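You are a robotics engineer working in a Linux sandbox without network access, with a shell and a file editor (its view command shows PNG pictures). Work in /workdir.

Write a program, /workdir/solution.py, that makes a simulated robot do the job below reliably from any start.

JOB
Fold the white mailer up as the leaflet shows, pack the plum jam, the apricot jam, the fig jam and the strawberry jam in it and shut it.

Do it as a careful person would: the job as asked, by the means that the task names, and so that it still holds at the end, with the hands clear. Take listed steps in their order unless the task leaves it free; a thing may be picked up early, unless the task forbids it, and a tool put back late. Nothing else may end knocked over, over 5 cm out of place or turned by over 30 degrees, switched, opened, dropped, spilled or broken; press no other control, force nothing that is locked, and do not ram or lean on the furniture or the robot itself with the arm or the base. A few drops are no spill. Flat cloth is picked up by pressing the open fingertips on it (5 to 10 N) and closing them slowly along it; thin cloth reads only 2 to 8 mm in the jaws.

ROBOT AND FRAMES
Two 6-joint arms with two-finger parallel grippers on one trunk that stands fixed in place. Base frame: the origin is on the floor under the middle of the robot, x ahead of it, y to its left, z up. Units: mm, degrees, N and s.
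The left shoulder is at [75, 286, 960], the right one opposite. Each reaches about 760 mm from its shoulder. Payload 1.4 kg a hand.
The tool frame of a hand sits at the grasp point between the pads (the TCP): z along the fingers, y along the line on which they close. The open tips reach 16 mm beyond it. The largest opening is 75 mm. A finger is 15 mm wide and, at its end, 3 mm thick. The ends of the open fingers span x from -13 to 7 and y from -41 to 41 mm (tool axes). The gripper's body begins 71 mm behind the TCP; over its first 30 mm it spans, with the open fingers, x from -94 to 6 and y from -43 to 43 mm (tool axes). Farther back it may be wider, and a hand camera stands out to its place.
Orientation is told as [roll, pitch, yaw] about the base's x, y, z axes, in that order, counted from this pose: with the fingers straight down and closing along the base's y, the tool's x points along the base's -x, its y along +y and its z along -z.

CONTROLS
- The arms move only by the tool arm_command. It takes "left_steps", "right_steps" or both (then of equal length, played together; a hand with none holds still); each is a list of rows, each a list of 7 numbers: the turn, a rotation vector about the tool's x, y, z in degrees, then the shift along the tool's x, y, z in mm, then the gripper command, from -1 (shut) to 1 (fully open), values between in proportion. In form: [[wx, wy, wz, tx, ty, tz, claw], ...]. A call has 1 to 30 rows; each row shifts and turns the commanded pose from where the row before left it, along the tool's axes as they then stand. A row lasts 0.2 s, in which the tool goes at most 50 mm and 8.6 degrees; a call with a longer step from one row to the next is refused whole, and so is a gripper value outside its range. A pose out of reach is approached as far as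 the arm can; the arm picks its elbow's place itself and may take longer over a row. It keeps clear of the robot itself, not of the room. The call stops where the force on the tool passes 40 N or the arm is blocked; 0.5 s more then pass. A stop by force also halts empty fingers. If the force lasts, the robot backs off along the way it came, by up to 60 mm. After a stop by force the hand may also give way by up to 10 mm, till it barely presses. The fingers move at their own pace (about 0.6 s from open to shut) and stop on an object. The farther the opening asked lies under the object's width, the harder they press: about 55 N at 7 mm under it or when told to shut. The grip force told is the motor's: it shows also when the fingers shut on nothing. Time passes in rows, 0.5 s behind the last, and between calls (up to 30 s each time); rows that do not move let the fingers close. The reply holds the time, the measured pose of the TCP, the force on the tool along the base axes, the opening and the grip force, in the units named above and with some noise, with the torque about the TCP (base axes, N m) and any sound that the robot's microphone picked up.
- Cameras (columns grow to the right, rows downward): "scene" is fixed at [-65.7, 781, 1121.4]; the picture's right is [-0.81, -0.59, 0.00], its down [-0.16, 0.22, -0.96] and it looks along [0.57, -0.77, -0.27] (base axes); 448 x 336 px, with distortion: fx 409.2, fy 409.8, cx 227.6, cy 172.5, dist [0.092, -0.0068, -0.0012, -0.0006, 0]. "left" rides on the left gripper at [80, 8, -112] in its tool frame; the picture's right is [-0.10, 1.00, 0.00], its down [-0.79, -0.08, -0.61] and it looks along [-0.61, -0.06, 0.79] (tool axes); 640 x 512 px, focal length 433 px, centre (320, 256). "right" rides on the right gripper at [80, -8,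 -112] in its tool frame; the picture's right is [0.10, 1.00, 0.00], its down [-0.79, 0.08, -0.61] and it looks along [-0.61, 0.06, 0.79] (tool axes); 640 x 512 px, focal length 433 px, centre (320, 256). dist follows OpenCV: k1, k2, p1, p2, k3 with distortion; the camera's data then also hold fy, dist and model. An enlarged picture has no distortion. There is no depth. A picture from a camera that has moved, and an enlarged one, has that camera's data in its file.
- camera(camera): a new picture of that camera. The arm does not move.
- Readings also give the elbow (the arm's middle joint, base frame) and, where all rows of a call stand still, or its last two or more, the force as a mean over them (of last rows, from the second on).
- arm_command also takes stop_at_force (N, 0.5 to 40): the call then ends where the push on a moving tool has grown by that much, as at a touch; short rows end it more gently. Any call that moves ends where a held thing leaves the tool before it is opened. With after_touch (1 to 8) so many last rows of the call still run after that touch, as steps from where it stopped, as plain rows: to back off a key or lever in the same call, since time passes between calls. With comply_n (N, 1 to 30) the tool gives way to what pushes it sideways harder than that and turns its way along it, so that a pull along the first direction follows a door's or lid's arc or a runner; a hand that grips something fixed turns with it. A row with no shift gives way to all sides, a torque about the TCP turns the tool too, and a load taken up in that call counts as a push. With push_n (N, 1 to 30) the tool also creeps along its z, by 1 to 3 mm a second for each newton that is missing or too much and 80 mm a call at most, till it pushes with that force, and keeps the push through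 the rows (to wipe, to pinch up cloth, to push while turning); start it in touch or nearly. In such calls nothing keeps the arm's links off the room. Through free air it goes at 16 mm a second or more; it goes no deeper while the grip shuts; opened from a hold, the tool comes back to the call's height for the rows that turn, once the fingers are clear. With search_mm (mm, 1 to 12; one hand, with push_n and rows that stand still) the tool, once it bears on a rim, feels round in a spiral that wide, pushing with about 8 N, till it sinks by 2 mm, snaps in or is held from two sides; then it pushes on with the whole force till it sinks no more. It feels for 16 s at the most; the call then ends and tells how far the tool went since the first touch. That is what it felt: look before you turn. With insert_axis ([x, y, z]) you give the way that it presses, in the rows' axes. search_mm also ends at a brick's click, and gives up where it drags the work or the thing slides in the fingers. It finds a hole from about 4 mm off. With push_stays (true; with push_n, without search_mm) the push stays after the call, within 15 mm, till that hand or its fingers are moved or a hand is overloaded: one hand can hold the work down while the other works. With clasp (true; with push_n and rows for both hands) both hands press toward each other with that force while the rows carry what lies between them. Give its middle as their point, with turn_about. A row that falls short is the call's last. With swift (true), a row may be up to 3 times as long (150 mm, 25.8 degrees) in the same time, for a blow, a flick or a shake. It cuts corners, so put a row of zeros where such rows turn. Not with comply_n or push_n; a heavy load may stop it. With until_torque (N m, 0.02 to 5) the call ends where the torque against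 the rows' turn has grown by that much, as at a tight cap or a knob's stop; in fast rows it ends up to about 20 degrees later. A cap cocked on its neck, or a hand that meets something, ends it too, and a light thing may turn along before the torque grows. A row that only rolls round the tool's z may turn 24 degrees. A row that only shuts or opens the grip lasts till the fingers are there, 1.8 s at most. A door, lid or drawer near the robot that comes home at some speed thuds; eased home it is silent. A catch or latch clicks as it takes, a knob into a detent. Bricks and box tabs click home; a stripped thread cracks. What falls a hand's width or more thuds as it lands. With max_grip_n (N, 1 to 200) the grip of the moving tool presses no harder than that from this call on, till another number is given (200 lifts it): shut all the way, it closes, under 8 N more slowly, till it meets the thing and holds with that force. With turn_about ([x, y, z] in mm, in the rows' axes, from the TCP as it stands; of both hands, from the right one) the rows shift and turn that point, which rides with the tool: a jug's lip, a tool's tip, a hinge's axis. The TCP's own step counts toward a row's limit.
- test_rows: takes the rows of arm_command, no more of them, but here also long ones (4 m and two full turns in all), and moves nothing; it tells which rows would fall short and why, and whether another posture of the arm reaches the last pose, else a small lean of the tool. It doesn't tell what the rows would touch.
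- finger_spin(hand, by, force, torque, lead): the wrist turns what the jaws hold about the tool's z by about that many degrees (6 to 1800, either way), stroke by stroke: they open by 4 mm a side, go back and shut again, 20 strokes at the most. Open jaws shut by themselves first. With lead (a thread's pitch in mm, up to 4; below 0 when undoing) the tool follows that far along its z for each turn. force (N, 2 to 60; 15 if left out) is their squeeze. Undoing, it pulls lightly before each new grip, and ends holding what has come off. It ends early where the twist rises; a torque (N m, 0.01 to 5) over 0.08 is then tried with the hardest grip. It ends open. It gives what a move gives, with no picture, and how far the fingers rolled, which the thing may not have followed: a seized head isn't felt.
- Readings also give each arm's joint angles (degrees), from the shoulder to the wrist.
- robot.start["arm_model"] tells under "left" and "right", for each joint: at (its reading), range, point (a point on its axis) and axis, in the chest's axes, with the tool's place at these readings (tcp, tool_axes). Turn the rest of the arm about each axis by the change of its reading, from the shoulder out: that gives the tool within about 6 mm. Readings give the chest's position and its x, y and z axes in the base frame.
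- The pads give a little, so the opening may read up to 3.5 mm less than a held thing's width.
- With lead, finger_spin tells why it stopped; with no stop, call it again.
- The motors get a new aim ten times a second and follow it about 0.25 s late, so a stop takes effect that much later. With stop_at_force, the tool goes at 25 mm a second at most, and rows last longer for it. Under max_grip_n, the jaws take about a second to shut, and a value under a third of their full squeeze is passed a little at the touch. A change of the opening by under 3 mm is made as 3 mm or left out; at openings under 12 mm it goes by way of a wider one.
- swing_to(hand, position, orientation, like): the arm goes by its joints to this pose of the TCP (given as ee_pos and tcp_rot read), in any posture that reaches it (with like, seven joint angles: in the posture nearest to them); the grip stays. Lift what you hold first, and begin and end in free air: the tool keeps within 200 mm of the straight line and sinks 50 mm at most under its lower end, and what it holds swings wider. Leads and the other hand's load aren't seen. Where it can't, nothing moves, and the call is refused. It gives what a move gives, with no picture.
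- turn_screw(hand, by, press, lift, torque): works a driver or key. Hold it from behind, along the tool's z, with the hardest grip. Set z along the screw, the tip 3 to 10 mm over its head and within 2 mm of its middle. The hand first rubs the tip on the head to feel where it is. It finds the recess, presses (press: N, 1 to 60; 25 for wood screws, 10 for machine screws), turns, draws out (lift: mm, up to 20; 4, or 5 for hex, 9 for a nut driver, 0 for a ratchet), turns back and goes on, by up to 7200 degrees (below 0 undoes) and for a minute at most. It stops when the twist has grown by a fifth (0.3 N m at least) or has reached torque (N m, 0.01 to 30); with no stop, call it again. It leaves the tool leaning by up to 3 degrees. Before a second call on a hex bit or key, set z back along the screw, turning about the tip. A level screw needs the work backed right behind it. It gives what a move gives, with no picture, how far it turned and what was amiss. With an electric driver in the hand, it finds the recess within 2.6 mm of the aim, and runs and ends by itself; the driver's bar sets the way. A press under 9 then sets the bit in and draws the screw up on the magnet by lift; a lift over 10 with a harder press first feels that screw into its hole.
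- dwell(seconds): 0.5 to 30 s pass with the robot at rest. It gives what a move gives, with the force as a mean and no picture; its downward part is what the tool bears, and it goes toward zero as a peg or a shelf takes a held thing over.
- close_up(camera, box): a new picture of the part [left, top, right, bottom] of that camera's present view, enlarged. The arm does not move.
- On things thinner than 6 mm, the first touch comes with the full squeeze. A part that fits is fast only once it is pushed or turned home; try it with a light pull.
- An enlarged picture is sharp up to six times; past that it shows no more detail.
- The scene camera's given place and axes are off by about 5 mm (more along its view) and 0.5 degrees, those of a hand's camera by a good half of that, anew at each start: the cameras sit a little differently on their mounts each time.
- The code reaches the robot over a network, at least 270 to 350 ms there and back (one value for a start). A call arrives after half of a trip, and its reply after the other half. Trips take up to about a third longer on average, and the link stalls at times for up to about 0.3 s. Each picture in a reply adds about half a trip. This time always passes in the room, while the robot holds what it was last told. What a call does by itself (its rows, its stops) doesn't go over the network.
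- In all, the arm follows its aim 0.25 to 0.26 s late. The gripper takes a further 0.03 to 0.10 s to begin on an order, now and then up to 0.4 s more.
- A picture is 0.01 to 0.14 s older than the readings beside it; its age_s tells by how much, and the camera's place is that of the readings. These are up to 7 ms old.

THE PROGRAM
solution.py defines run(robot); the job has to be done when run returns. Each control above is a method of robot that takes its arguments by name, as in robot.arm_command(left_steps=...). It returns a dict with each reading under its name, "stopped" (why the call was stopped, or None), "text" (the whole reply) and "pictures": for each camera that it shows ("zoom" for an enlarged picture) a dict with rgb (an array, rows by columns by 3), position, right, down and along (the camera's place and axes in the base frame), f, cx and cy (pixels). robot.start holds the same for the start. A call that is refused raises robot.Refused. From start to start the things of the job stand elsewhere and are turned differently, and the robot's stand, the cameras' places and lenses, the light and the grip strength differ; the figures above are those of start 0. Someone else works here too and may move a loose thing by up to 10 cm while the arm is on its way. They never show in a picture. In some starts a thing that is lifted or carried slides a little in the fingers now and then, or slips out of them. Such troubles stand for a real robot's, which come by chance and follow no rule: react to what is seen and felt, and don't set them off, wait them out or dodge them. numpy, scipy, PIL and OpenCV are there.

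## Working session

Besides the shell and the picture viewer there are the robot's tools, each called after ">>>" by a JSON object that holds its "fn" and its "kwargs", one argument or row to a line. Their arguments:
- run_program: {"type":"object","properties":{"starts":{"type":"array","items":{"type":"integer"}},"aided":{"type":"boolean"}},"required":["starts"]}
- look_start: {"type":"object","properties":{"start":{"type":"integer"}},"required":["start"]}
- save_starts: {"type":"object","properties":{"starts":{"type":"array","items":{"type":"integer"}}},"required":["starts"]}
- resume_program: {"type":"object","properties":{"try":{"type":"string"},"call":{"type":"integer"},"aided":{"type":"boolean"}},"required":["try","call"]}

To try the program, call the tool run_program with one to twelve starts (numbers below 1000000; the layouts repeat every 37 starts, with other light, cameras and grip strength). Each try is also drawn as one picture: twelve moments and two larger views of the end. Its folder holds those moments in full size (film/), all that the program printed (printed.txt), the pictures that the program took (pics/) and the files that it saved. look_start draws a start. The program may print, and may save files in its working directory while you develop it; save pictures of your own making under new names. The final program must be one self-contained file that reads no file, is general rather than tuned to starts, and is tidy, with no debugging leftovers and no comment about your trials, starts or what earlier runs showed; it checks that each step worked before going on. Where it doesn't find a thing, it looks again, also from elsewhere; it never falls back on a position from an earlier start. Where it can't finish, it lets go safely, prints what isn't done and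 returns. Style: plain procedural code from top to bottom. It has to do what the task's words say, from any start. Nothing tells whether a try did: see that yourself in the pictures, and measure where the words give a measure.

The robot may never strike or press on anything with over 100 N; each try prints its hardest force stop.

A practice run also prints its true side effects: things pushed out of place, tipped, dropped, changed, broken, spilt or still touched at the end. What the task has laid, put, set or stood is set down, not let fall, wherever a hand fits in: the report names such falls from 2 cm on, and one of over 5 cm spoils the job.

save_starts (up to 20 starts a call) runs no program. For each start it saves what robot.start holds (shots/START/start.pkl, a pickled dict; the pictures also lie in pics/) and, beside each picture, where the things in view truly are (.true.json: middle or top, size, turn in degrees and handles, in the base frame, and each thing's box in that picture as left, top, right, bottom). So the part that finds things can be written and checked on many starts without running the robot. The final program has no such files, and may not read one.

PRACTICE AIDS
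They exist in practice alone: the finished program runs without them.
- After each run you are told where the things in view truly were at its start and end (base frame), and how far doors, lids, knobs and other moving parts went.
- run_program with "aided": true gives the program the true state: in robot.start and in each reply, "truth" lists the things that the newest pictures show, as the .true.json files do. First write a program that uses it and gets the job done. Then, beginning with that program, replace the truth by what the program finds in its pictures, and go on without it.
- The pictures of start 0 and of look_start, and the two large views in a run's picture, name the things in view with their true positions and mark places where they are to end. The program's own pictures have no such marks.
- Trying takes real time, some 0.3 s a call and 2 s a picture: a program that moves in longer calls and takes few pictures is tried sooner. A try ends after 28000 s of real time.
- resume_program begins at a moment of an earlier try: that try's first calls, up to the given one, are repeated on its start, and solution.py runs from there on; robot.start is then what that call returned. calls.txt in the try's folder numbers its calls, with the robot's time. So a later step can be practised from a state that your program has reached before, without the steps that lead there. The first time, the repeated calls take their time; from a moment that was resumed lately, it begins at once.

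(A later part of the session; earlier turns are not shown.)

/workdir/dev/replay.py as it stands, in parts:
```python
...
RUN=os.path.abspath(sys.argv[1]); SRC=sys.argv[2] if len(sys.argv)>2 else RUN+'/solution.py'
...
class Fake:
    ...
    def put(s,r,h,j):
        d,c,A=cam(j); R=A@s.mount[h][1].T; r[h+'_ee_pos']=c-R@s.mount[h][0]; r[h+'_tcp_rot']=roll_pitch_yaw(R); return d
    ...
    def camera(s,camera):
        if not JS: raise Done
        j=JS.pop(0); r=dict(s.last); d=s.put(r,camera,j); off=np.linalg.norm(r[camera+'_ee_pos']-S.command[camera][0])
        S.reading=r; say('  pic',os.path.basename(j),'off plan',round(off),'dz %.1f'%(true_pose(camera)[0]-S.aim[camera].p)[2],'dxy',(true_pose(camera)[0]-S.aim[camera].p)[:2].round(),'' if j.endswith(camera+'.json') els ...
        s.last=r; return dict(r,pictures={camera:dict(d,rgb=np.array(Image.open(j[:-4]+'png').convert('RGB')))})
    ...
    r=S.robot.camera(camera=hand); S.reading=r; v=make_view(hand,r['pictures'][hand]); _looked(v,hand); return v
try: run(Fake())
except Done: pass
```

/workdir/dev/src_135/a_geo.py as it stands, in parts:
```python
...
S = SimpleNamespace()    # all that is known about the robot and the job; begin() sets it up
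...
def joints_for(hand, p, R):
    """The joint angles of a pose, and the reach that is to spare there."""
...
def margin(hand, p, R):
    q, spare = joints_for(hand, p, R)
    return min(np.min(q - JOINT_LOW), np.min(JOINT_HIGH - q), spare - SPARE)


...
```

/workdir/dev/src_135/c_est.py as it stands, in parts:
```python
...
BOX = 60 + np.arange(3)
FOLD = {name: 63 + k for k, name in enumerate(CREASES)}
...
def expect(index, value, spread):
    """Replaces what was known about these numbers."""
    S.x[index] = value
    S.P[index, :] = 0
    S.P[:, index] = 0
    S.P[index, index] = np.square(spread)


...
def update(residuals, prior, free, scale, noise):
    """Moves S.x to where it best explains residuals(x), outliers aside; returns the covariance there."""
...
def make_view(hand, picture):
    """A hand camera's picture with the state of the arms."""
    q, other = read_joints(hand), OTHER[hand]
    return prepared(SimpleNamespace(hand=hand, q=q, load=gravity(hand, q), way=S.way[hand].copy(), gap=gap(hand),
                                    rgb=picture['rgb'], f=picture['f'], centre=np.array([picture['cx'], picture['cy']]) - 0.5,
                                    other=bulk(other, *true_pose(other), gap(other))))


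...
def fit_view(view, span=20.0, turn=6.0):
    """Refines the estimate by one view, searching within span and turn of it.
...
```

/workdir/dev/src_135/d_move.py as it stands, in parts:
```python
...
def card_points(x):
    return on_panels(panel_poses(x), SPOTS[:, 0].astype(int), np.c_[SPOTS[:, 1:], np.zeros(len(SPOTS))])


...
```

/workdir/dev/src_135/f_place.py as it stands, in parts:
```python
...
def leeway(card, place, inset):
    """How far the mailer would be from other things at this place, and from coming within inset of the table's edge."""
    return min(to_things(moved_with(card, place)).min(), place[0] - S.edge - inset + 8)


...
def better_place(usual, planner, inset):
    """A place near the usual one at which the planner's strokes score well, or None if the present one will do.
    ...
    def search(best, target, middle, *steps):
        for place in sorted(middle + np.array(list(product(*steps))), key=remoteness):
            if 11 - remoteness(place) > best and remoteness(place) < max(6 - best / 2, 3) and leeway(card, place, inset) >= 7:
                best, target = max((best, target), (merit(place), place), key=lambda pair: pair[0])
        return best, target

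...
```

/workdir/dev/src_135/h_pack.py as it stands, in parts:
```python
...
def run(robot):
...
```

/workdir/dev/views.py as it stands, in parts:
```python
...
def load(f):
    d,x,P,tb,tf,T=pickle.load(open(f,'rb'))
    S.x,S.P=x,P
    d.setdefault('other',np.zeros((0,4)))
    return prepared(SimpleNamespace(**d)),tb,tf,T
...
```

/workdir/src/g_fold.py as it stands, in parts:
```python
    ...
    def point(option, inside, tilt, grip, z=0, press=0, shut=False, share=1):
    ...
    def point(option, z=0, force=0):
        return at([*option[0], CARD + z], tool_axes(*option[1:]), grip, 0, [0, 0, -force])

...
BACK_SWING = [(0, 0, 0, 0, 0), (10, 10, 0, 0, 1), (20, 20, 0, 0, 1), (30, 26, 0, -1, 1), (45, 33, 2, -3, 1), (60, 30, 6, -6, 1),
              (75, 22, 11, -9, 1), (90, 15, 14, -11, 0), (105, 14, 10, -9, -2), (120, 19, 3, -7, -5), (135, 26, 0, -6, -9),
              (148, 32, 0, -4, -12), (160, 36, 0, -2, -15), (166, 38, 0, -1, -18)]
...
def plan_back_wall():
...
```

View /tmp/b307.png

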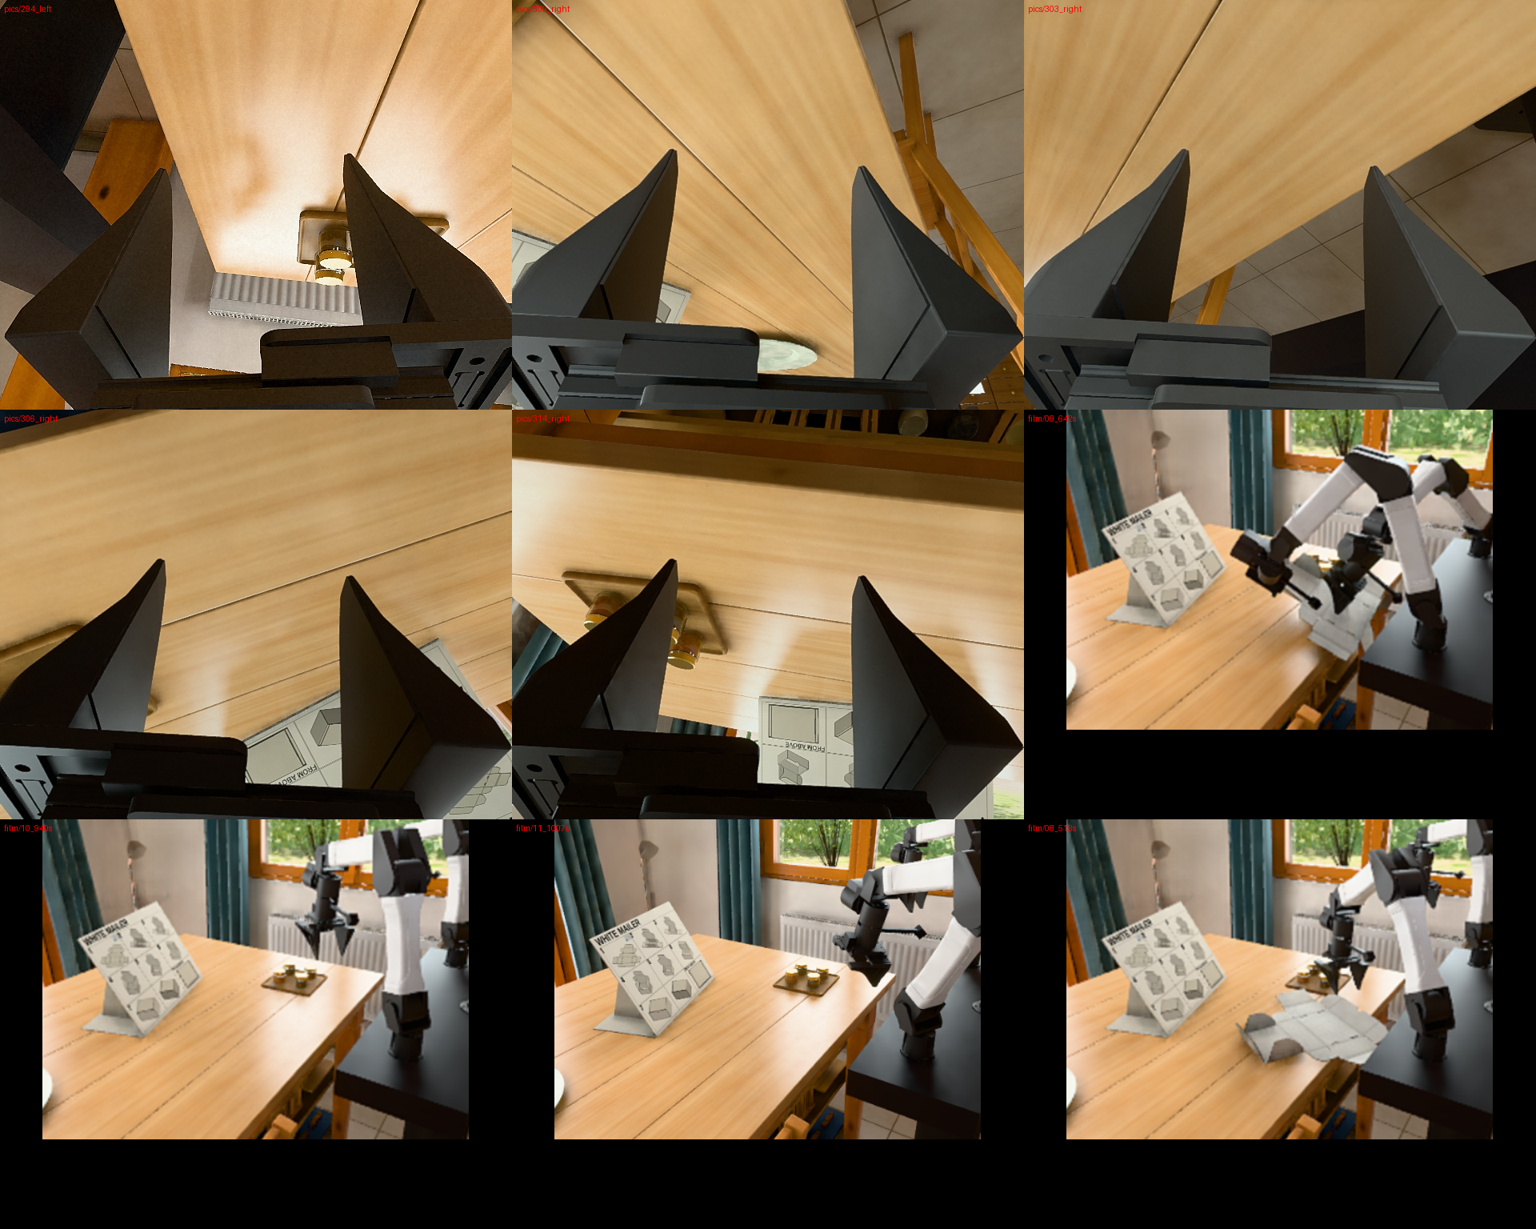

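```bash
cd /workdir; grep -n -i "edge\|==" /tmp/log307.txt | head -20; sed -n 1,200p src/h_pack.py | grep -n "edge" ; sed -n '/^def run/,$p' src/h_pack.py; cat dev/h.py | head -120; grep -n "EDGE" dev/dry.py | head -3
```

```text
69:  edge in 42 l 272.0
72:  edge in 44 l 270.0
77:  edge in 48 r 284.0
80:  edge in 50 r 0.0
81:  edge 284.0
82:== 50 t0 find_jars [425. 272.  23.]
95:== 56 t0 fold_up [425. 272.  23.]
96:== 56 t0 lift_flap l 12 [-1, -30] wL 0 [425. 272.  23.]
122:== 69 t0 fold_flap l 12 [-1, -30] wL [426. 277.  22.]
136:== 76 t0 press_flap l 12 [-1, -30] wL [429. 281.  25.]
149:== 82 t0 lift_flap l 11 [1, 35] wR 0 [430. 281.  26.]
177:== 96 t0 lift_flap l 13 [1, 20] wR 1 [346. 214.  19.]
202:== 108 t0 fold_flap l 10 [1, 15] wR [349. 210.  21.]
216:== 115 t0 press_flap l 9 [1, 35] wR [351. 211.  20.]
229:== 121 t0 drag [385 240   8] [355. 209.  20.]
235:== 123 t0 recover [384. 239.   8.]
243:== end 123 None 
78:    spots = np.array(list(product(np.arange(S.edge + 60, 600, 15), S.tray[0][1] + np.arange(-30, 300, 15), [TABLE])))
def run(robot):
    begin(robot)
    steps = [(look_round, 'finding the things'), (fold_up, 'folding the mailer up'), (pack, 'packing the jars'),
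             (shut, 'shutting the lid')]
    try:
        while steps:
            steps[0][0]()
            steps.pop(0)
    except (Upset, Unfinished, robot.Refused) as trouble:
        print(f'Stopped because {trouble}. Not done: ' + ', '.join(what for _, what in steps) + '.')
    clear_hands()


# ---- dev harness
import pickle, time, traceback
np.set_printoptions(precision=1,suppress=True,linewidth=220)
LOG=open('log.txt','w')
D=SimpleNamespace(shares=[],n=0,T={},fresh=set(),verbose=True)
def say(*a): print(*a,file=LOG,flush=True)
SHORT={'front wall':'front','back wall':'back','lid':'lid','tuck flap':'tuck'}
for _n,_s in (('left',1),('right',-1)):
    for _a,_b in (('outer wall','outer'),('wall top','top'),('inner wall','inner'),('front ear','front ear'),('back ear','back ear'),('lid wing','wing')): SHORT[f'{_n} {_a}']=(_b,_s)
LONG={v:'white mailer '+k for k,v in SHORT.items()}
def nm(k): return k if isinstance(k,str) else ''.join(w[0] for w in k[0].split())+'.LR'[k[1]]
def tfolds(): return {SHORT[n[13:]]:t['now'] for n,t in D.T.items() if 'now' in t and n[13:] in SHORT}
def tbox():
    m=D.T.get('white mailer')
    return None if m is None else np.array([*m['centre'][:2],m['yaw']+90])
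def tstate():
    m=D.T.get('white mailer')
    if m is None: return ''
    return ' '.join(f'{nm(k)}={v:.0f}' for k,v in tfolds().items() if abs(v)>1.5 and LONG[k] in D.fresh and k not in getattr(S,'locked',()))+f" B{tbox()}"+(f" tilt{m['tilt']} z{m['centre'][2]}" if m['tilt'] else '')
def local(p):
    o,A=box_frame(S.x); return (p-o)@A
class Spy:
    def __init__(s,r): s.r=r; s.Refused=getattr(r,'Refused',Exception); s.start=r.start; s.eat(r.start)
    def eat(s,r):
        if 'truth' in r: D.fresh={t['name'] for t in r['truth']}
        for t in r.get('truth',[]): D.T[t['name']]=t
    def __getattr__(s,k):
        def f(**a):
            try: r=getattr(s.r,k)(**a)
            except s.Refused as e: say('   !! refused',k,str(e)[:200]); raise
            D.n+=1; s.eat(r)
            for l in r['text'].split('\n'):
                if k=='arm_command' and l.strip() and not l.startswith(('left_','right_','chest','clock')) and 'joints allow' not in l and 'stops so far' not in l and ('held thing' not in l or S.carrying): say('   !!',D.n,l[:150],*([r['left_contact_force'],r['right_contact_force']] if 'limit' in l else []))
            return r
        return f
def st(tag='',*hands):
    o=[]
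    for h in hands:
        p,R=true_pose(h); A=box_frame(S.x)[1]
        o+=[h[0],local(p+TIP*R[:,2]).round(),'F',(np.array(S.reading[h+'_contact_force'])@A).round(),'g',gap(h),round(squeeze(h))]
    say('  .',D.n,tag,*o,tstate())
def snap(size=110,at=(0,0,50)):
    print('snap',file=open('snaps.txt','a')); p=D.scene
    d=world(at)-p['position']; u=p['cx']+p['f']*(d@p['right'])/(d@p['along']); v=p['cy']+p['f']*(d@p['down'])/(d@p['along'])
    h=size*p['f']/(d@p['along'])
    S.robot.close_up(camera='scene',box=[int(max(0,u-h*4/3)),int(max(0,v-h)),int(min(448,u+h*4/3)),int(min(336,v+h))])
def checkpoint(name):
    pickle.dump(({k:v for k,v in vars(S).items() if k!='robot'},vars(D)),open(f'cp_{name}.pkl','wb'))
def resume(robot,tr,name):
    a,b=pickle.load(open(f'/workdir/runs/{tr}/cp_{name}.pkl','rb'))
    S.pressed=set(WINGS); vars(S).update(a); vars(D).update(b); S.robot=Spy(robot)
def _safe(f,/,*a,**k):
    try: f(*a,**k)
    except Exception: say('   ?? harness',traceback.format_exc()[-300:])
def _wrap(name,before=None,after=None):
    f=globals()[name]
    def g(*a,**k):
        if before: _safe(before,*a,**k)
        r=f(*a,**k)
        if after: _safe(after,r,*a,**k)
        return r
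    globals()[name]=g
def _desc(a):
    if isinstance(a,SimpleNamespace): return f"{a.hand[0]} {a.score:.0f} {np.round(a.option,0).tolist() if not any(isinstance(o,tuple) for o in np.atleast_1d(np.array(a.option,object))) else [o if isinstance(o,tuple) else round(o) for o in a.option]}"
    return nm(a) if isinstance(a,tuple) and isinstance(a[0],str) else str(a)
def _title(n):
    def f(*a,**k):
        if not S.holding and not S.carrying: checkpoint(D.n)
        say(f"== {D.n} t{S.reading.get('clock',0):.0f}",n,*map(_desc,[*a,*k.values()]),S.x[BOX].round())
    return f
for _n in 'slide drag lift_flap fold_flap press_flap hold_down grip_wall raise_front_wall raise_back_wall fold_ear roll_over latch close_side pack_jar square_wing reopen_lid shut_lid recover find_jars check_seats push_tray stand_up fold_up pack shut'.split(): _wrap(_n,_title(_n))
def _looked(v,hand):
    if v is not None: pickle.dump((dict(vars(v),tones=None,clear=None),S.x,S.P,tbox(),tfolds(),D.T),open(f'v{D.n:03d}.pkl','wb'))
_wrap('look',None,_looked)
_wrap('fit_view',None,lambda r,*a,**k: D.shares.append(round(float(r),2)))
def _bf0(v,*a): D.shares=[]; D.l0=local(true_pose(v.hand)[0]); D.unsure=[n for n in CREASES if spread(n)>3]
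def _bf1(r,v,*a):
    T=tfolds(); say('  fit',D.n,v.hand[0],D.shares,'' if r else 'FAILED','moved',(local(true_pose(v.hand)[0])-D.l0).round(),*(['off',(S.x[BOX]-tbox()).round()] if tbox() is not None else []),
        *[f"{nm(n)}={fold(n):.0f}~{spread(n):.0f}/{T.get(n,np.nan):.0f}{'' if LONG[n] in D.fresh else '?'}"+('WRONG' if LONG[n] in D.fresh and spread(n)<5 and abs(T[n]-fold(n))>6 else '') for n in CREASES if n in D.unsure or (LONG[n] in D.fresh and abs(T.get(n,0)-fold(n))>6 and n not in S.locked)])
_wrap('best_fit',_bf0,_bf1)
_wrap('drive',None,lambda r,ways,*a,**k: st('',*[h for h in ways if S.aim[h].p[2]<TABLE+getattr(D,"zlog",130) or S.carrying]) if any(S.aim[h].p[2]<TABLE+getattr(D,"zlog",130) for h in ways) or S.carrying else None)
_wrap('set_jaws',None,lambda r,h,*a,**k: st('jaws',h))
_wrap('lids_in',None,lambda r,*a,**k: say('  lids',D.n,*[l.round() for l in r],'true',*[np.array(t['centre']) for n,t in D.T.items() if n.endswith(' jam') and 'goal' not in n and n in D.fresh]))
_wrap('lying_near',None,lambda r,v,j,h,t: h and say('  lying',D.n,round(r[0],2),r[1].round(),*[(t['centre'],t['tilt']) for n,t in D.T.items() if n.endswith(' jam') and 'goal' not in n and n in D.fresh and t['tilt']]))
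_wrap('check_seats',None,lambda r: say('  free',S.free))
_wrap('lid_near',None,lambda r,*a: say('  lid near',r))
_wrap('carry',lambda s,*a: say('  carry',s.args))
_wrap('table_edge_in',None,lambda r,v: say('  edge in',D.n,v.hand[0],r))
_wrap('locate',None,lambda r,*a: say('  located',D.n,S.x[BOX],tstate()))
_wrap('find_table_edge',None,lambda r,*a: say('  edge',r))
_wrap('check_lid',None,lambda r: say('  lid seen at',fold('lid'),tstate()))
def _ups(s,*a): Exception.__init__(s,*a); say('   !! UPSET',D.n,*a,'in',[f.name for f in traceback.extract_stack()[-8:-1] if f.name not in('g','<lambda>')])
Upset.__init__=_ups
Unfinished.__init__=lambda s,*a:(Exception.__init__(s,*a),say('   !! UNFINISHED',D.n,*a))[0]
_run=run
def run(robot):
    D.scene={k:v for k,v in robot.start['pictures']['scene'].items() if k!='rgb'}
    try: _run(Spy(robot))
    except Exception: say('   !! ERROR',traceback.format_exc())
    say('== end',D.n,S.reading.get('clock'),tstate())
32:    l=L[K]; S.x[BOX]=l['box']; c=card_points(S.x)[:,0]; S.edge=EDGE.get(K,c.min()+float(os.environ.get('E',30))); S.far=max(c.max()+25,S.edge+445); S.jars=list(l['jars'].values()); find_tray()
33:EDGE={0: 236, 1: 186, 2: 286, 3: 286, 4: 336, 5: 286, 6: 286, 7: 236, 8: 336, 9: 286, 10: 236, 11: 286, 12: 186, 13: 336, 14: 186, 15: 236, 16: 336, 17: 336, 18: 186, 19: 236, 20: 336, 21: 336, 22: 336, 23: 286, 24: 236, 25: 236, 26: 236, 27: 336, 28: 336, 29: 286, 30: 336, 31: 336, 32: 336, 33: 286, 34: 286, 35: 286, 36: 286}
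```

```bash
cd /workdir; python3 - <<'E'
import json,numpy as np
for n in ['238_right','249_right','253_left','259_left','263_right','266_left','281_left']:
    d=json.load(open(f'runs/135_start307/pics/{n}.json')); print(n,np.round(d['position']),np.round(d['along'],2))
E
ls /tmp/replay | head -30
```

```text
238_right [380.  -6. 985.] [-0.38  0.54 -0.75]
249_right [391.   7. 992.] [-0.38  0.53 -0.76]
253_left [264. 176. 985.] [ 0.51 -0.36 -0.78]
259_left [276. 227. 987.] [ 0.01 -0.62 -0.79]
263_right [179. 129. 948.] [ 0.92  0.14 -0.38]
266_left [402. 255. 984.] [ 0.76 -0.   -0.65]
281_left [ 193.  252. 1026.] [ 0.71 -0.39 -0.59]
cp_104.pkl
cp_108.pkl
cp_111.pkl
cp_115.pkl
cp_117.pkl
cp_121.pkl
cp_123.pkl
cp_126.pkl
cp_135.pkl
cp_144.pkl
cp_151.pkl
cp_160.pkl
cp_169.pkl
cp_177.pkl
cp_186.pkl
cp_193.pkl
cp_202.pkl
cp_211.pkl
cp_220.pkl
cp_229.pkl
cp_238.pkl
cp_247.pkl
cp_256.pkl
cp_265.pkl
cp_274.pkl
cp_283.pkl
cp_292.pkl
cp_301.pkl
cp_310.pkl
cp_319.pkl
```

```bash
cd /workdir; cat > /tmp/f307.py <<'E'
import sys,os,glob,json,pickle,numpy as np
from PIL import Image
src=open('/workdir/dev/replay.py').read().split("try: run(Fake())")[0]
sys.argv=['x','/workdir/runs/135_start307']
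os.chdir('/workdir')
src=src.replace("/tmp/replay","/tmp/replay2")
exec(src)
F=Fake()
a,b=pickle.load(open('/tmp/replay/cp_121.pkl','rb')); vars(S).update(a); S.robot=F
for n,v in (('front',88),('tuck',70),(('wing',1),90),(('wing',-1),90),(('inner',1),25),(('inner',-1),25),(('front ear',1),-35),(('front ear',-1),-35)): expect(FOLD[n],v,12)
x0,P0=S.x.copy(),S.P.copy()
for n in ['230_left','232_left','253_left','259_left','263_right','266_left']:
    h=n.split('_')[1]; j=f'{RUN}/pics/{n}.json'; r=dict(F.last); d=F.put(r,h,j); S.reading=r
    v=make_view(h,dict(d,rgb=np.array(Image.open(j[:-4]+'png').convert('RGB'))))
    best=[]
    if n=='266_left': x0,P0=S.x.copy(),S.P.copy(); starts=[S.x[BOX].copy()]
    elif n=='263_right': x0,P0=S.x.copy(),S.P.copy(); starts=[S.x[BOX].copy()]
    else: starts=[(340,150,20),(340,170,50),(380,160,60)]
    for st_ in starts:
        S.x,S.P=x0.copy(),P0.copy(); expect(BOX,st_,(60,60,25)); sh=fit_view(v,100,25); best.append((round(float(sh),2),S.x[BOX].round().tolist(),S.x.copy(),S.P.copy()))
    best.sort(key=lambda t:-t[0]); S.x,S.P=best[0][2:]; print(n,[b[:2] for b in best],flush=True)
E
timeout 300 python3 /tmp/f307.py
```

```text
230_left [(0.96, [355.0, 182.0, 62.0]), (0.25, [350.0, 169.0, 61.0]), (0.12, [269.0, 155.0, 32.0])]
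232_left [(0.72, [356.0, 187.0, 62.0]), (0.7, [356.0, 187.0, 62.0]), (0.16, [275.0, 161.0, 46.0])]
253_left [(0.9, [358.0, 182.0, 62.0]), (0.85, [358.0, 183.0, 62.0]), (0.17, [253.0, 166.0, 38.0])]
259_left [(0.76, [327.0, 159.0, 7.0]), (0.15, [341.0, 137.0, 61.0]), (0.13, [289.0, 155.0, 22.0])]
263_right [(0.93, [327.0, 163.0, 7.0])]
266_left [(0.91, [336.0, 162.0, 8.0])]
```

```bash
cd /workdir; python3 - <<'E'
import glob,re,os
EDGE={0: 236, 1: 186, 2: 286, 3: 286, 4: 336, 5: 286, 6: 286, 7: 236, 8: 336, 9: 286, 10: 236, 11: 286, 12: 186, 13: 336, 14: 186, 15: 236, 16: 336, 17: 336, 18: 186, 19: 236, 20: 336, 21: 336, 22: 336, 23: 286, 24: 236, 25: 236, 26: 236, 27: 336, 28: 336, 29: 286, 30: 336, 31: 336, 32: 336, 33: 286, 34: 286, 35: 286, 36: 286}
for f in sorted(glob.glob('runs/1[1-3]*_start*/log.txt')):
    L=open(f).read().split('\n'); k=int(f.split('start')[1].split('/')[0])%37
    for i,l in enumerate(L):
        if 'raise_back_wall' in l and l.startswith('=='):
            j=next((j for j in range(i+1,len(L)) if L[j].startswith('==') and 'hold_down' in L[j]),None)
            if j is None: continue
            e=next((m for m in range(j+1,len(L)) if L[m].startswith('==')),len(L)-1)
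            B=[re.search(r'B\[(.*?)\]',x) for x in L[j:e]]; B=[list(map(float,b[1].split())) for b in B if b]
            if len(B)<2: continue
            notes=[x.strip()[:60] for x in L[j:e] if '!!' in x]
            tilt=[re.search(r'tilt(\S+)',x)[1] for x in L[j:e] if 'tilt' in x]
            print(f.split('/')[1],'edge',EDGE[k],'in',round(B[0][0]-EDGE[k]),B[0],'d',[round(b-a) for a,b in zip(B[0],B[-1])],tilt[:3],notes)
E
```

```text
111_start257 edge 286 in 106 [392.0, 152.0, 22.0] d [1, 1, 0] ['4'] []
111_start259 edge 236 in 168 [404.0, 152.0, 21.0] d [2, 2, 0] ['1', '1'] []
111_start267 edge 336 in 62 [398.0, 159.0, 23.0] d [0, -1, 0] ['4'] []
111_start269 edge 236 in 155 [391.0, 166.0, 24.0] d [2, 2, 0] ['3', '1'] []
111_start270 edge 286 in 63 [349.0, 193.0, 21.0] d [1, 2, 0] ['5'] ['!! 227 left hand out of reach, approached as far as the arm ', '!! 228 left hand out of reach, approached as far as the arm ']
111_start271 edge 186 in 198 [384.0, 157.0, 21.0] d [1, 1, 0] ['2'] []
111_start272 edge 336 in 55 [391.0, 155.0, 21.0] d [1, 1, 0] ['7', '1'] []
111_start273 edge 186 in 209 [395.0, 164.0, 23.0] d [-1, 0, 0] ['3'] []
111_start274 edge 236 in 167 [403.0, 146.0, 20.0] d [1, 1, 0] ['3', '1'] ['!! 210 stopped in row 2 (right hand): the force on the tool ', "!! UPSET 210 the arm was stopped in ['fold_up', 'until', 'ra"]
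111_start275 edge 336 in 60 [396.0, 158.0, 22.0] d [2, 3, 0] ['3'] []
111_start276 edge 336 in 59 [395.0, 180.0, 22.0] d [1, 1, 1] ['2', '1'] []
111_start277 edge 186 in 180 [366.0, 171.0, 21.0] d [1, 2, 0] ['5'] []
120_start278 edge 236 in 163 [399.0, 172.0, 24.0] d [1, 1, 1] ['4'] []
120_start279 edge 336 in 59 [395.0, 151.0, 21.0] d [2, 2, 0] ['5', '1'] []
120_start280 edge 336 in 44 [380.0, 157.0, 22.0] d [2, 2, 0] ['5'] []
120_start281 edge 336 in 51 [387.0, 159.0, 22.0] d [2, 2, 1] ['6', '1'] []
120_start282 edge 286 in 122 [408.0, 155.0, 22.0] d [-1, -1, 0] ['3', '1'] []
120_start283 edge 236 in 164 [400.0, 149.0, 20.0] d [3, 3, 1] ['5', '1'] []
120_start284 edge 236 in 156 [392.0, 170.0, 24.0] d [1, 1, -1] ['2', '1'] []
120_start285 edge 236 in 159 [395.0, 150.0, 20.0] d [2, 2, 0] ['7', '1'] []
120_start286 edge 336 in 97 [433.0, 226.0, 29.0] d [-5, -4, -1] ['1'] []
120_start287 edge 336 in 66 [402.0, 160.0, 22.0] d [2, 1, 0] ['3'] []
120_start288 edge 286 in 99 [385.0, 162.0, 23.0] d [2, 2, 0] ['2'] []
120_start289 edge 336 in 48 [384.0, 159.0, 23.0] d [2, 3, 0] ['5'] []
132_start278 edge 236 in 161 [397.0, 169.0, 24.0] d [1, 1, 0] ['6'] []
132_start279 edge 336 in 60 [396.0, 149.0, 20.0] d [1, 1, 0] ['1'] []
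132_start280 edge 336 in 58 [394.0, 158.0, 22.0] d [2, 1, 0] ['4', '1'] []
132_start281 edge 336 in 50 [386.0, 159.0, 22.0] d [3, 3, 0] ['4'] []
132_start282 edge 286 in 123 [409.0, 152.0, 22.0] d [1, 2, 0] ['5', '1'] []
132_start283 edge 236 in 165 [401.0, 150.0, 20.0] d [1, 2, 1] ['2'] []
132_start284 edge 236 in 155 [391.0, 167.0, 23.0] d [2, 2, 0] ['2', '1'] []
132_start285 edge 236 in 157 [393.0, 152.0, 21.0] d [1, 1, 0] ['5'] []
132_start286 edge 336 in 98 [434.0, 229.0, 29.0] d [-5, -5, -1] ['1'] []
132_start287 edge 336 in 67 [403.0, 156.0, 22.0] d [1, 2, 0] ['4', '1'] []
132_start288 edge 286 in 101 [387.0, 165.0, 23.0] d [1, 1, 0] ['3'] []
132_start293 edge 286 in 95 [381.0, 164.0, 23.0] d [1, 2, 1] ['3', '1'] []
133_start101 edge 336 in 110 [446.0, 205.0, 36.0] d [-6, -5, -1] ['1'] []
133_start175 edge 336 in 95 [431.0, 229.0, 29.0] d [-4, -5, 0] ['2'] []
133_start27 edge 336 in 80 [416.0, 228.0, 36.0] d [-5, -5, -2] ['1'] []
133_start286 edge 336 in 96 [432.0, 223.0, 29.0] d [-5, -4, -1] ['1', '2', '1'] []
133_start42 edge 286 in 112 [398.0, 185.0, 30.0] d [1, 1, 0] ['6', '1'] []
133_start44 edge 236 in 186 [422.0, 212.0, 36.0] d [-6, -4, 0] [] []
133_start47 edge 236 in 151 [387.0, 160.0, 23.0] d [2, 2, 0] ['1'] []
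133_start48 edge 286 in 80 [366.0, 193.0, 21.0] d [1, 0, 0] ['6', '1'] []
133_start54 edge 336 in 59 [395.0, 181.0, 23.0] d [3, 2, 0] ['6', '1'] []
133_start58 edge 336 in 48 [384.0, 161.0, 23.0] d [2, 2, 0] ['3'] []
133_start64 edge 336 in 111 [447.0, 206.0, 36.0] d [-3, -4, -1] ['1', '2', '1'] []
133_start7 edge 236 in 186 [422.0, 210.0, 35.0] d [-9, -6, 1] [] []
```

```bash
cd /workdir; awk 'NR>=300' runs/135_start311/calls.txt | cut -c1-40 | paste - - - - - | column -t | head -70; ls runs/135_start311/pics | grep png | tail -42 | tr '\n' ' '
```

```text
286_left.png 288_left.png 294_left.png 297_left.png 301_right.png 309_right.png 311_right.png 318_right.png 320_right.png 323_right.png 380_left.png 383_left.png 388_right.png 392_left.png 399_left.png 401_left.png 409_left.png 411_left.png 448_left.png 450_left.png 454_left.png 456_left.png 458_left.png 461_left.png 463_left.png 468_right.png 470_right.png 473_right.png 475_right.png 480_left.png 482_left.png 487_right.png 491_left.png 584_right.png 587_right.png 591_left.png 679_right.png 682_right.png 684_right.png 688_left.png 784_right.png 787_right.png bash: column: command not found
```

```bash
cd /workdir; cat > /tmp/g307.py <<'E'
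exec(open('/tmp/f307.py').read().split("x0,P0=")[0])
print('tray',S.tray[0],np.degrees(np.arctan2(S.tray[1][1,0],S.tray[1][0,0])),'far',S.far,'edge',S.edge)
for pl in [(336,162,8),(327,160,7),(349,193,21),(366,193,21),(360,200,22),(360,160,7),(345,160,7),(390,160,22),(345,180,14),(360,180,14)]:
    S.x[BOX]=pl; p=plan_back_wall(); G=p.point
    ms=[round(margin('left',k.p,k.R)) for k in [G(b,s,lead=l,shut=True) for b,s,l,_,_ in BACK_SWING]]
    k=G(166,38); h=p.holder.point(0,22)
    print(pl,'score %.1f'%p.score,p.option,'holder %.1f'%p.holder.score,p.holder.option,'leeway %.0f'%leeway(card_points(S.x),np.array(pl,float),45),ms,joints_for('left',k.p,k.R)[0].round(),joints_for('right',h.p,h.R)[0].round(),round(margin('right',h.p,h.R)))
S.x[BOX]=(358,182,62); print(better_place((390,160,22),plan_back_wall,45))
E
timeout 200 python3 /tmp/g307.py; sed -n '/^def margin/,/^def /p;/^def joints_for/,/^def /p' src/*.py; python3 - <<'E'
from PIL import Image
Image.open('/workdir/runs/135_start307/film/09_642s.png').crop((220,60,620,360)).resize((1200,900),Image.LANCZOS).save('/tmp/c307.png')
E
```

```text
tray [516.  -77.5 770. ] 5.774956176704368 far 734.9966041855978 edge 284.0
(336, 162, 8) score 14.0 (0, 10) holder 14.0 ((-23, -5), 0, 0, 30) leeway 6 [43, 41, 40, 39, 38, 39, 41, 42, 42, 40, 35, 26, 20, 17] [-22.   5. 158. -23.  36.  -5.] [ 66.  54.  71.  38. 115.  54.] 50
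(327, 160, 7) score 14.0 (0, 10) holder 14.0 ((-23, -5), 0, 0, 30) leeway 6 [43, 41, 40, 38, 37, 38, 41, 42, 42, 39, 34, 25, 19, 17] [-22.   4. 158. -21.  35.  -7.] [ 67.  53.  73.  38. 116.  56.] 50
(349, 193, 21) score 13.0 (0, 5) holder 14.0 ((-23, -5), 0, 0, 30) leeway 7 [43, 42, 42, 41, 41, 41, 42, 43, 43, 42, 33, 24, 18, 15] [-28.  -1. 160. -18.  41.  -2.] [ 65.  58.  65.  35. 110.  39.] 45
(366, 193, 21) score 12.4 (0, 10) holder 14.0 ((-23, -5), 0, 0, 30) leeway 7 [43, 43, 42, 42, 42, 42, 43, 43, 43, 42, 30, 21, 15, 12] [-26.   3. 163. -34.  42.   5.] [ 63.  60.  61.  36. 109.  38.] 38
(360, 200, 22) score 13.0 (0, 5) holder 13.6 ((-23, -5), 0, 0, 34) leeway 8 [43, 42, 42, 41, 41, 41, 42, 43, 43, 42, 35, 26, 20, 17] [-28.   1. 158. -19.  41.  -1.] [ 65.  57.  67.  30. 112.  37.] 49
(360, 160, 7) score 14.0 (0, 10) holder 14.0 ((-23, -5), 0, 0, 30) leeway -6 [43, 41, 40, 39, 38, 39, 41, 42, 42, 40, 38, 32, 25, 23] [-19.  10. 152. -24.  37.  -3.] [ 63.  56.  67.  39. 115.  52.] 49
(345, 160, 7) score 14.0 (0, 10) holder 14.0 ((-23, -5), 0, 0, 30) leeway -0 [43, 41, 40, 39, 38, 39, 41, 42, 42, 40, 37, 29, 23, 20] [-21.   7. 155. -23.  36.  -5.] [ 65.  55.  70.  38. 115.  54.] 50
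(390, 160, 22) score 12.3 (0, 10) holder 14.0 ((-23, -5), 0, 0, 30) leeway -20 [45, 45, 46, 46, 45, 46, 46, 45, 45, 43, 29, 21, 15, 12] [-15.   6. 163. -44.  51.  15.] [ 59.  55.  71.  30. 107.  33.] 58
(345, 180, 14) score 14.0 (0, 10) holder 14.0 ((-23, -5), 0, 0, 30) leeway 3 [43, 42, 40, 40, 39, 40, 41, 42, 42, 40, 32, 23, 17, 15] [-26.   3. 160. -26.  37.  -2.] [ 65.  57.  66.  37. 113.  47.] 49
(360, 180, 14) score 14.0 (0, 10) holder 14.0 ((-23, -5), 0, 0, 30) leeway 3 [43, 42, 41, 40, 39, 40, 42, 43, 42, 41, 35, 26, 20, 17] [-24.   6. 158. -28.  38.  -0.] [ 64.  58.  64.  38. 112.  45.] 43
[375 200  22]
def joints_for(hand, p, R):
    """The joint angles of a pose, and the reach that is to spare there."""
    s = SIDE[hand]
    z = R[:, 2]
    wrist = p - 166.3 * z - 44.0 * R[:, 0] - [60, 300 * s, 960]
    azimuth = np.arctan2(wrist[1], wrist[0])
    out = heading(np.degrees(azimuth))
    pitch = np.arctan2(-z[2], z @ out)
    swing = np.arcsin(np.clip(z @ cross(UP, out), -1, 1))
    back = -(out * np.sin(pitch) + UP * np.cos(pitch))
    roll = np.arctan2(cross(back, R[:, 0]) @ z, back @ R[:, 0])
    r, h = wrist @ out - 20 - 74 * np.cos(pitch), wrist[2] + 74 * np.sin(pitch)
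    upper, fore = 264.0, 252.24
    d = np.clip(np.hypot(r, h), 30, upper + fore - 1e-6)
    shoulder = np.arctan2(r, h) - np.arccos((upper ** 2 + d ** 2 - fore ** 2) / (2 * upper * d))
    elbow = np.pi - np.arccos((upper ** 2 + fore ** 2 - d ** 2) / (2 * upper * fore)) + np.arctan2(60, 245)
    q = [-s * azimuth, shoulder, elbow, pitch - shoulder - elbow + np.pi / 2, np.pi / 2 + s * swing, -s * roll]
    return np.degrees(q), upper + fore - np.hypot(r, h)


def margin(hand, p, R):
def margin(hand, p, R):
    q, spare = joints_for(hand, p, R)
    return min(np.min(q - JOINT_LOW), np.min(JOINT_HIGH - q), spare - SPARE)


def chain(hand, q):
```

View /tmp/c307.png

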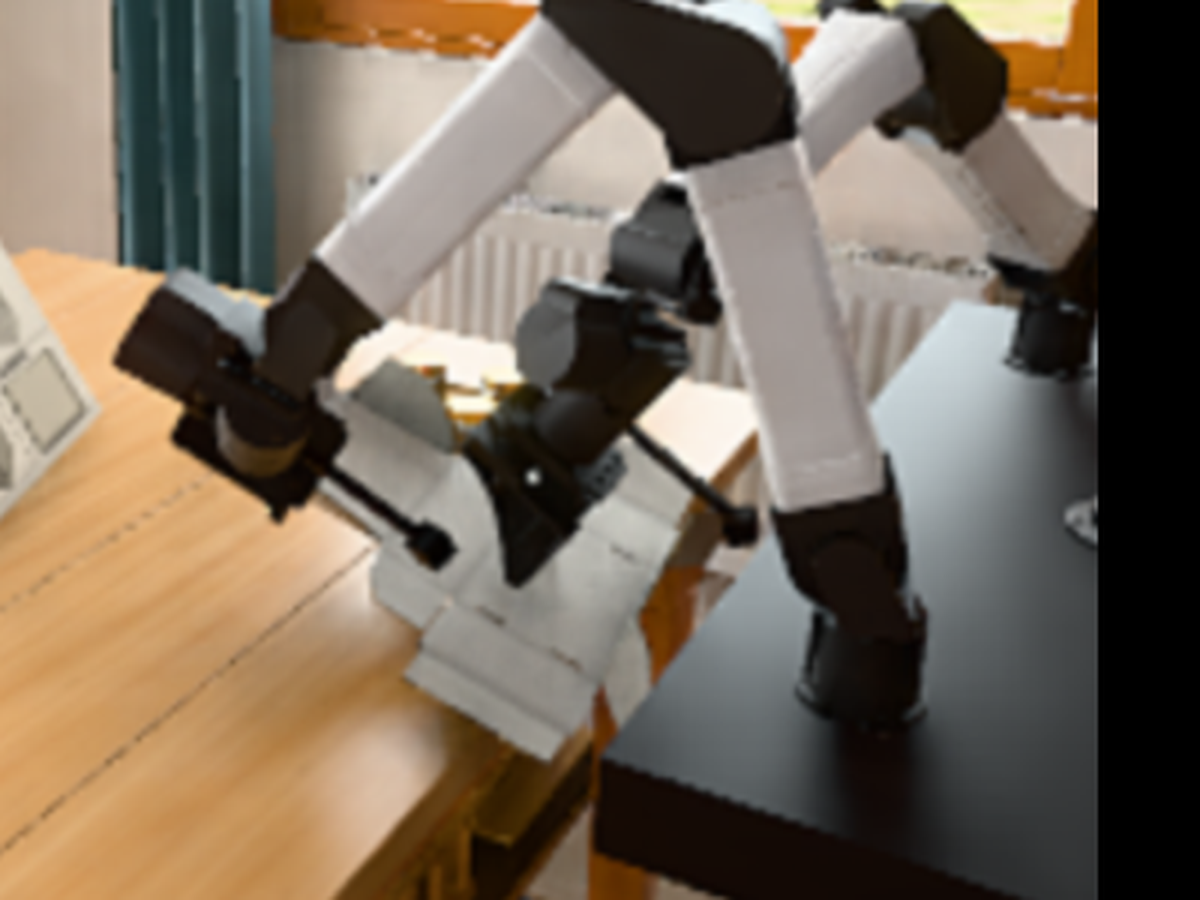

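```bash
cd /workdir; awk 'NR>=195' runs/135_start311/calls.txt | awk '{printf "%s:%.1f%s ", $1, $2-p, substr($4,1,1); p=$2} NR%20==0{print ""}'; echo; echo; awk 'NR>=220 && NR<242' runs/135_start307/calls.txt | awk '{printf "%s:%.1f%s ", $1, $2-p, substr($4,1,1); p=$2}'
```

```text
195:554.4c 196:3.6a 197:0.4c 198:4.7a 199:5.7a 200:4.1a 201:1.2s 202:0.4c 203:5.4a 204:2.0a 205:2.3a 206:1.9a 207:2.1a 208:2.1a 209:5.7a 210:1.7a 211:3.9a 212:0.4c 213:7.6a 214:4.0a 
215:2.6a 216:0.3c 217:3.6a 218:2.1a 219:2.7a 220:3.0a 221:0.3c 222:5.3a 223:5.8a 224:3.7a 225:0.4c 226:5.4a 227:4.9a 228:0.5c 229:3.1a 230:1.9a 231:4.9a 232:2.9a 233:2.3a 234:3.0a 
235:4.9a 236:1.2a 237:2.8a 238:4.3a 239:5.7a 240:3.5a 241:3.4a 242:0.4c 243:7.3a 244:0.4c 245:3.5a 246:2.3a 247:2.9a 248:2.9a 249:0.4c 250:7.4a 251:2.3a 252:0.4c 253:5.3a 254:5.8a 
255:3.0a 256:0.4c 257:4.6a 258:2.7a 259:2.3a 260:2.1a 261:2.4a 262:4.7a 263:0.4c 264:3.5a 265:0.4c 266:4.5a 267:2.7a 268:2.3a 269:2.1a 270:2.2a 271:4.8a 272:0.4c 273:5.2a 274:0.5c 
275:5.4a 276:0.4c 277:3.8a 278:1.9a 279:2.3a 280:4.3a 281:3.5a 282:3.6a 283:1.3a 284:1.2a 285:2.7a 286:2.0a 287:2.3a 288:1.3a 289:1.5a 290:2.6a 291:2.3a 292:1.2a 293:1.7a 294:2.1a 
295:2.4a 296:1.3a 297:1.5a 298:3.2a 299:3.3a 300:1.8a 301:2.6a 302:2.4a 303:1.7a 304:2.9a 305:2.5a 306:1.5a 307:1.6a 308:1.8a 309:2.3a 310:1.3a 311:1.8a 312:3.0a 313:1.5a 314:1.3a 
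315:1.7a 316:1.8a 317:2.0a 318:1.7a 319:1.7a 320:1.7a 321:2.5a 322:2.5a 323:2.1a 324:1.9a 325:1.7a 326:5.1a 327:5.8a 328:3.3a 329:1.1s 330:4.2a 331:0.4c 332:6.7a 333:1.2s 334:0.3c 
335:4.7a 336:5.9a 337:3.5a 338:0.3c 339:3.7a 340:2.3a 341:4.4a 342:0.3c 343:4.6a 344:2.7a 345:2.4a 346:2.1a 347:2.3a 348:4.7a 349:0.4c 350:3.7a 351:0.4c 352:4.6a 353:2.7a 354:2.3a 
355:2.1a 356:2.9a 357:4.8a 358:0.3c 359:6.4a 360:0.5c 361:4.0a 362:1.9a 363:2.3a 364:4.3a 365:4.2a 366:2.9a 367:1.1a 368:1.0a 369:3.1a 370:1.4a 371:2.7a 372:1.2a 373:1.4a 374:1.7a 
375:1.2a 376:2.6a 377:1.1a 378:1.1a 379:1.9a 380:1.8a 381:1.8a 382:1.7a 383:2.5a 384:2.3a 385:2.1a 386:2.0a 387:1.2a 388:1.1a 389:4.8a 390:4.6a 391:5.8a 392:3.1a 393:1.1s 394:2.9a 
395:1.2s 396:0.4c 397:6.3a 398:0.3c 399:11.7a 400:2.3a 401:0.4c 402:6.8a 403:0.4c 404:7.0a 405:0.4c 406:8.0a 407:3.1a 408:0.3c 409:10.1a 410:0.4c 411:5.3a 412:5.8a 413:3.3a 414:0.4c 
415:6.3a 416:0.4c 417:7.6a 418:2.2a 419:0.4c 420:8.4a 421:0.4c 422:4.9a 423:5.8a 424:2.9a 425:3.3a 426:0.4c 427:4.7a 428:0.4c 429:17.0a 430:5.7a 431:3.5a 432:0.4c 433:4.0a 434:2.3a 
435:2.9a 436:0.4c 437:3.4a 438:3.6a 439:3.7a 440:3.0a 441:3.1a 442:2.3a 443:2.0a 444:1.9a 445:1.9a 446:1.7a 447:1.7a 448:1.7a 449:1.7a 450:1.8a 451:1.7a 452:2.3a 453:3.5a 454:1.4a 
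455:2.3a 456:1.3a 457:1.8a 458:2.5a 459:2.0a 460:1.9a 461:1.9a 462:1.7a 463:1.7a 464:1.7a 465:1.7a 466:2.3a 467:3.5a 468:7.1a 469:1.9a 470:1.9a 471:2.0a 472:1.7a 473:1.7a 474:2.5a 
475:3.1a 476:2.5a 477:1.9a 478:2.0a 479:1.9a 480:1.7a 481:1.7a 482:2.3a 483:3.1a 484:2.3a 485:2.0a 486:1.9a 487:1.9a 488:1.7a 489:1.7a 490:3.7a 491:1.1a 492:1.9a 493:1.4a 494:2.5a 
495:1.1a 496:1.7a 497:2.3a 498:1.9a 499:1.8a 500:2.0a 501:1.7a 502:1.7a 503:1.7a 504:1.7a 505:2.6a 506:3.5a 507:2.3a 508:1.9a 509:1.9a 510:2.0a 511:1.7a 512:1.7a 513:1.6a 514:1.7a 
515:3.4a 516:1.1a 517:3.5a 518:4.9a 519:1.1s 520:2.1a 521:1.7a 522:1.9a 523:1.9a 524:1.7a 525:4.8a 526:0.3c 527:3.5a 528:1.1s 529:0.4c 530:4.3a 531:2.3a 532:3.0a 533:0.4c 534:3.7a 
535:3.5a 536:3.6a 537:3.0a 538:3.2a 539:2.5a 540:1.9a 541:1.9a 542:1.9a 543:1.7a 544:1.7a 545:1.7a 546:1.7a 547:1.7a 548:1.7a 549:2.6a 550:3.5a 551:1.5a 552:2.6a 553:1.1a 554:1.8a 
555:2.5a 556:1.9a 557:1.9a 558:1.9a 559:1.7a 560:1.8a 561:1.7a 562:1.7a 563:2.5a 564:3.6a 565:2.4a 566:3.7a 567:2.3a 568:1.9a 569:1.9a 570:1.9a 571:1.7a 572:1.7a 573:1.7a 574:1.7a 
575:1.7a 576:2.3a 577:3.5a 578:1.5a 579:2.3a 580:1.1a 581:1.9a 582:2.4a 583:1.9a 584:1.9a 585:1.9a 586:1.7a 587:1.7a 588:1.7a 589:1.7a 590:2.5a 591:3.5a 592:3.2a 593:4.2a 594:2.4a 
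595:1.7a 596:2.7a 597:1.9a 598:1.9a 599:1.9a 600:1.7a 601:1.7a 602:1.7a 603:1.7a 604:1.7a 605:1.7a 606:2.5a 607:3.6a 608:2.7a 609:2.4a 610:3.5a 611:4.9a 612:1.1s 613:2.1a 614:1.7a 
615:1.9a 616:1.9a 617:1.7a 618:4.7a 619:0.4c 620:5.2a 621:1.1s 622:0.4c 623:5.7a 624:0.4c 625:4.8a 626:2.3a 627:3.0a 628:0.4c 629:3.3a 630:3.5a 631:3.8a 632:3.0a 633:3.1a 634:1.7a 
635:2.3a 636:1.0a 637:1.5a 638:2.9a 639:1.9a 640:1.3a 641:1.2a 642:1.7a 643:1.9a 644:2.2a 645:1.1a 646:1.4a 647:1.7a 648:1.7a 649:1.7a 650:3.6a 651:1.1a 652:2.1a 653:2.4a 654:1.9a 
655:1.8a 656:1.9a 657:1.7a 658:1.7a 659:1.7a 660:1.8a 661:1.7a 662:1.7a 663:2.4a 664:3.5a 665:1.3a 666:2.5a 667:1.1a 668:1.5a 669:2.3a 670:1.9a 671:1.9a 672:1.9a 673:2.5a 674:2.5a 
675:2.3a 676:2.2a 677:1.1a 678:1.1a 679:1.8a 680:1.9a 681:1.7a 682:1.7a 683:1.7a 684:1.7a 685:2.3a 686:3.5a 687:1.4a 688:2.3a 689:1.1a 690:1.7a 691:2.2a 692:1.9a 693:1.9a 694:1.9a 
695:1.7a 696:1.8a 697:1.7a 698:1.7a 699:1.7a 700:1.7a 701:2.3a 702:3.5a 703:2.3a 704:1.9a 705:1.9a 706:1.9a 707:1.7a 708:1.7a 709:1.7a 710:1.7a 711:2.3a 712:5.3a 713:5.0a 714:1.1s 
715:2.3a 716:1.7a 717:1.9a 718:1.9a 719:1.7a 720:4.7a 721:0.3c 722:5.2a 723:1.1s 724:0.3c 

220:619.5a 221:3.8a 222:0.4c 223:3.0a 224:4.5a 225:0.4c 226:2.9a 227:2.1a 228:5.0a 229:2.9a 230:2.3a 231:1.2a 232:4.1a 233:1.1a 234:4.3a 235:5.8a 236:3.8a 237:1.1s 238:3.6a 239:0.4c 240:8.5a 241:0.5c 
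```

```bash
cd /workdir; cat > solution.py <<'E'
def run(robot):
    r = robot.start
    print(r['text'][:1500])
    r = robot.camera(camera='scene')
    for t in r['truth']:
        if t['name'] == 'white mailer' or 'back wall' in t['name'] or t['name'].endswith(' lid') or 'front wall' in t['name']: print(t)
    robot.camera(camera='right'); robot.camera(camera='left')
E
```

```text
(no output)
```

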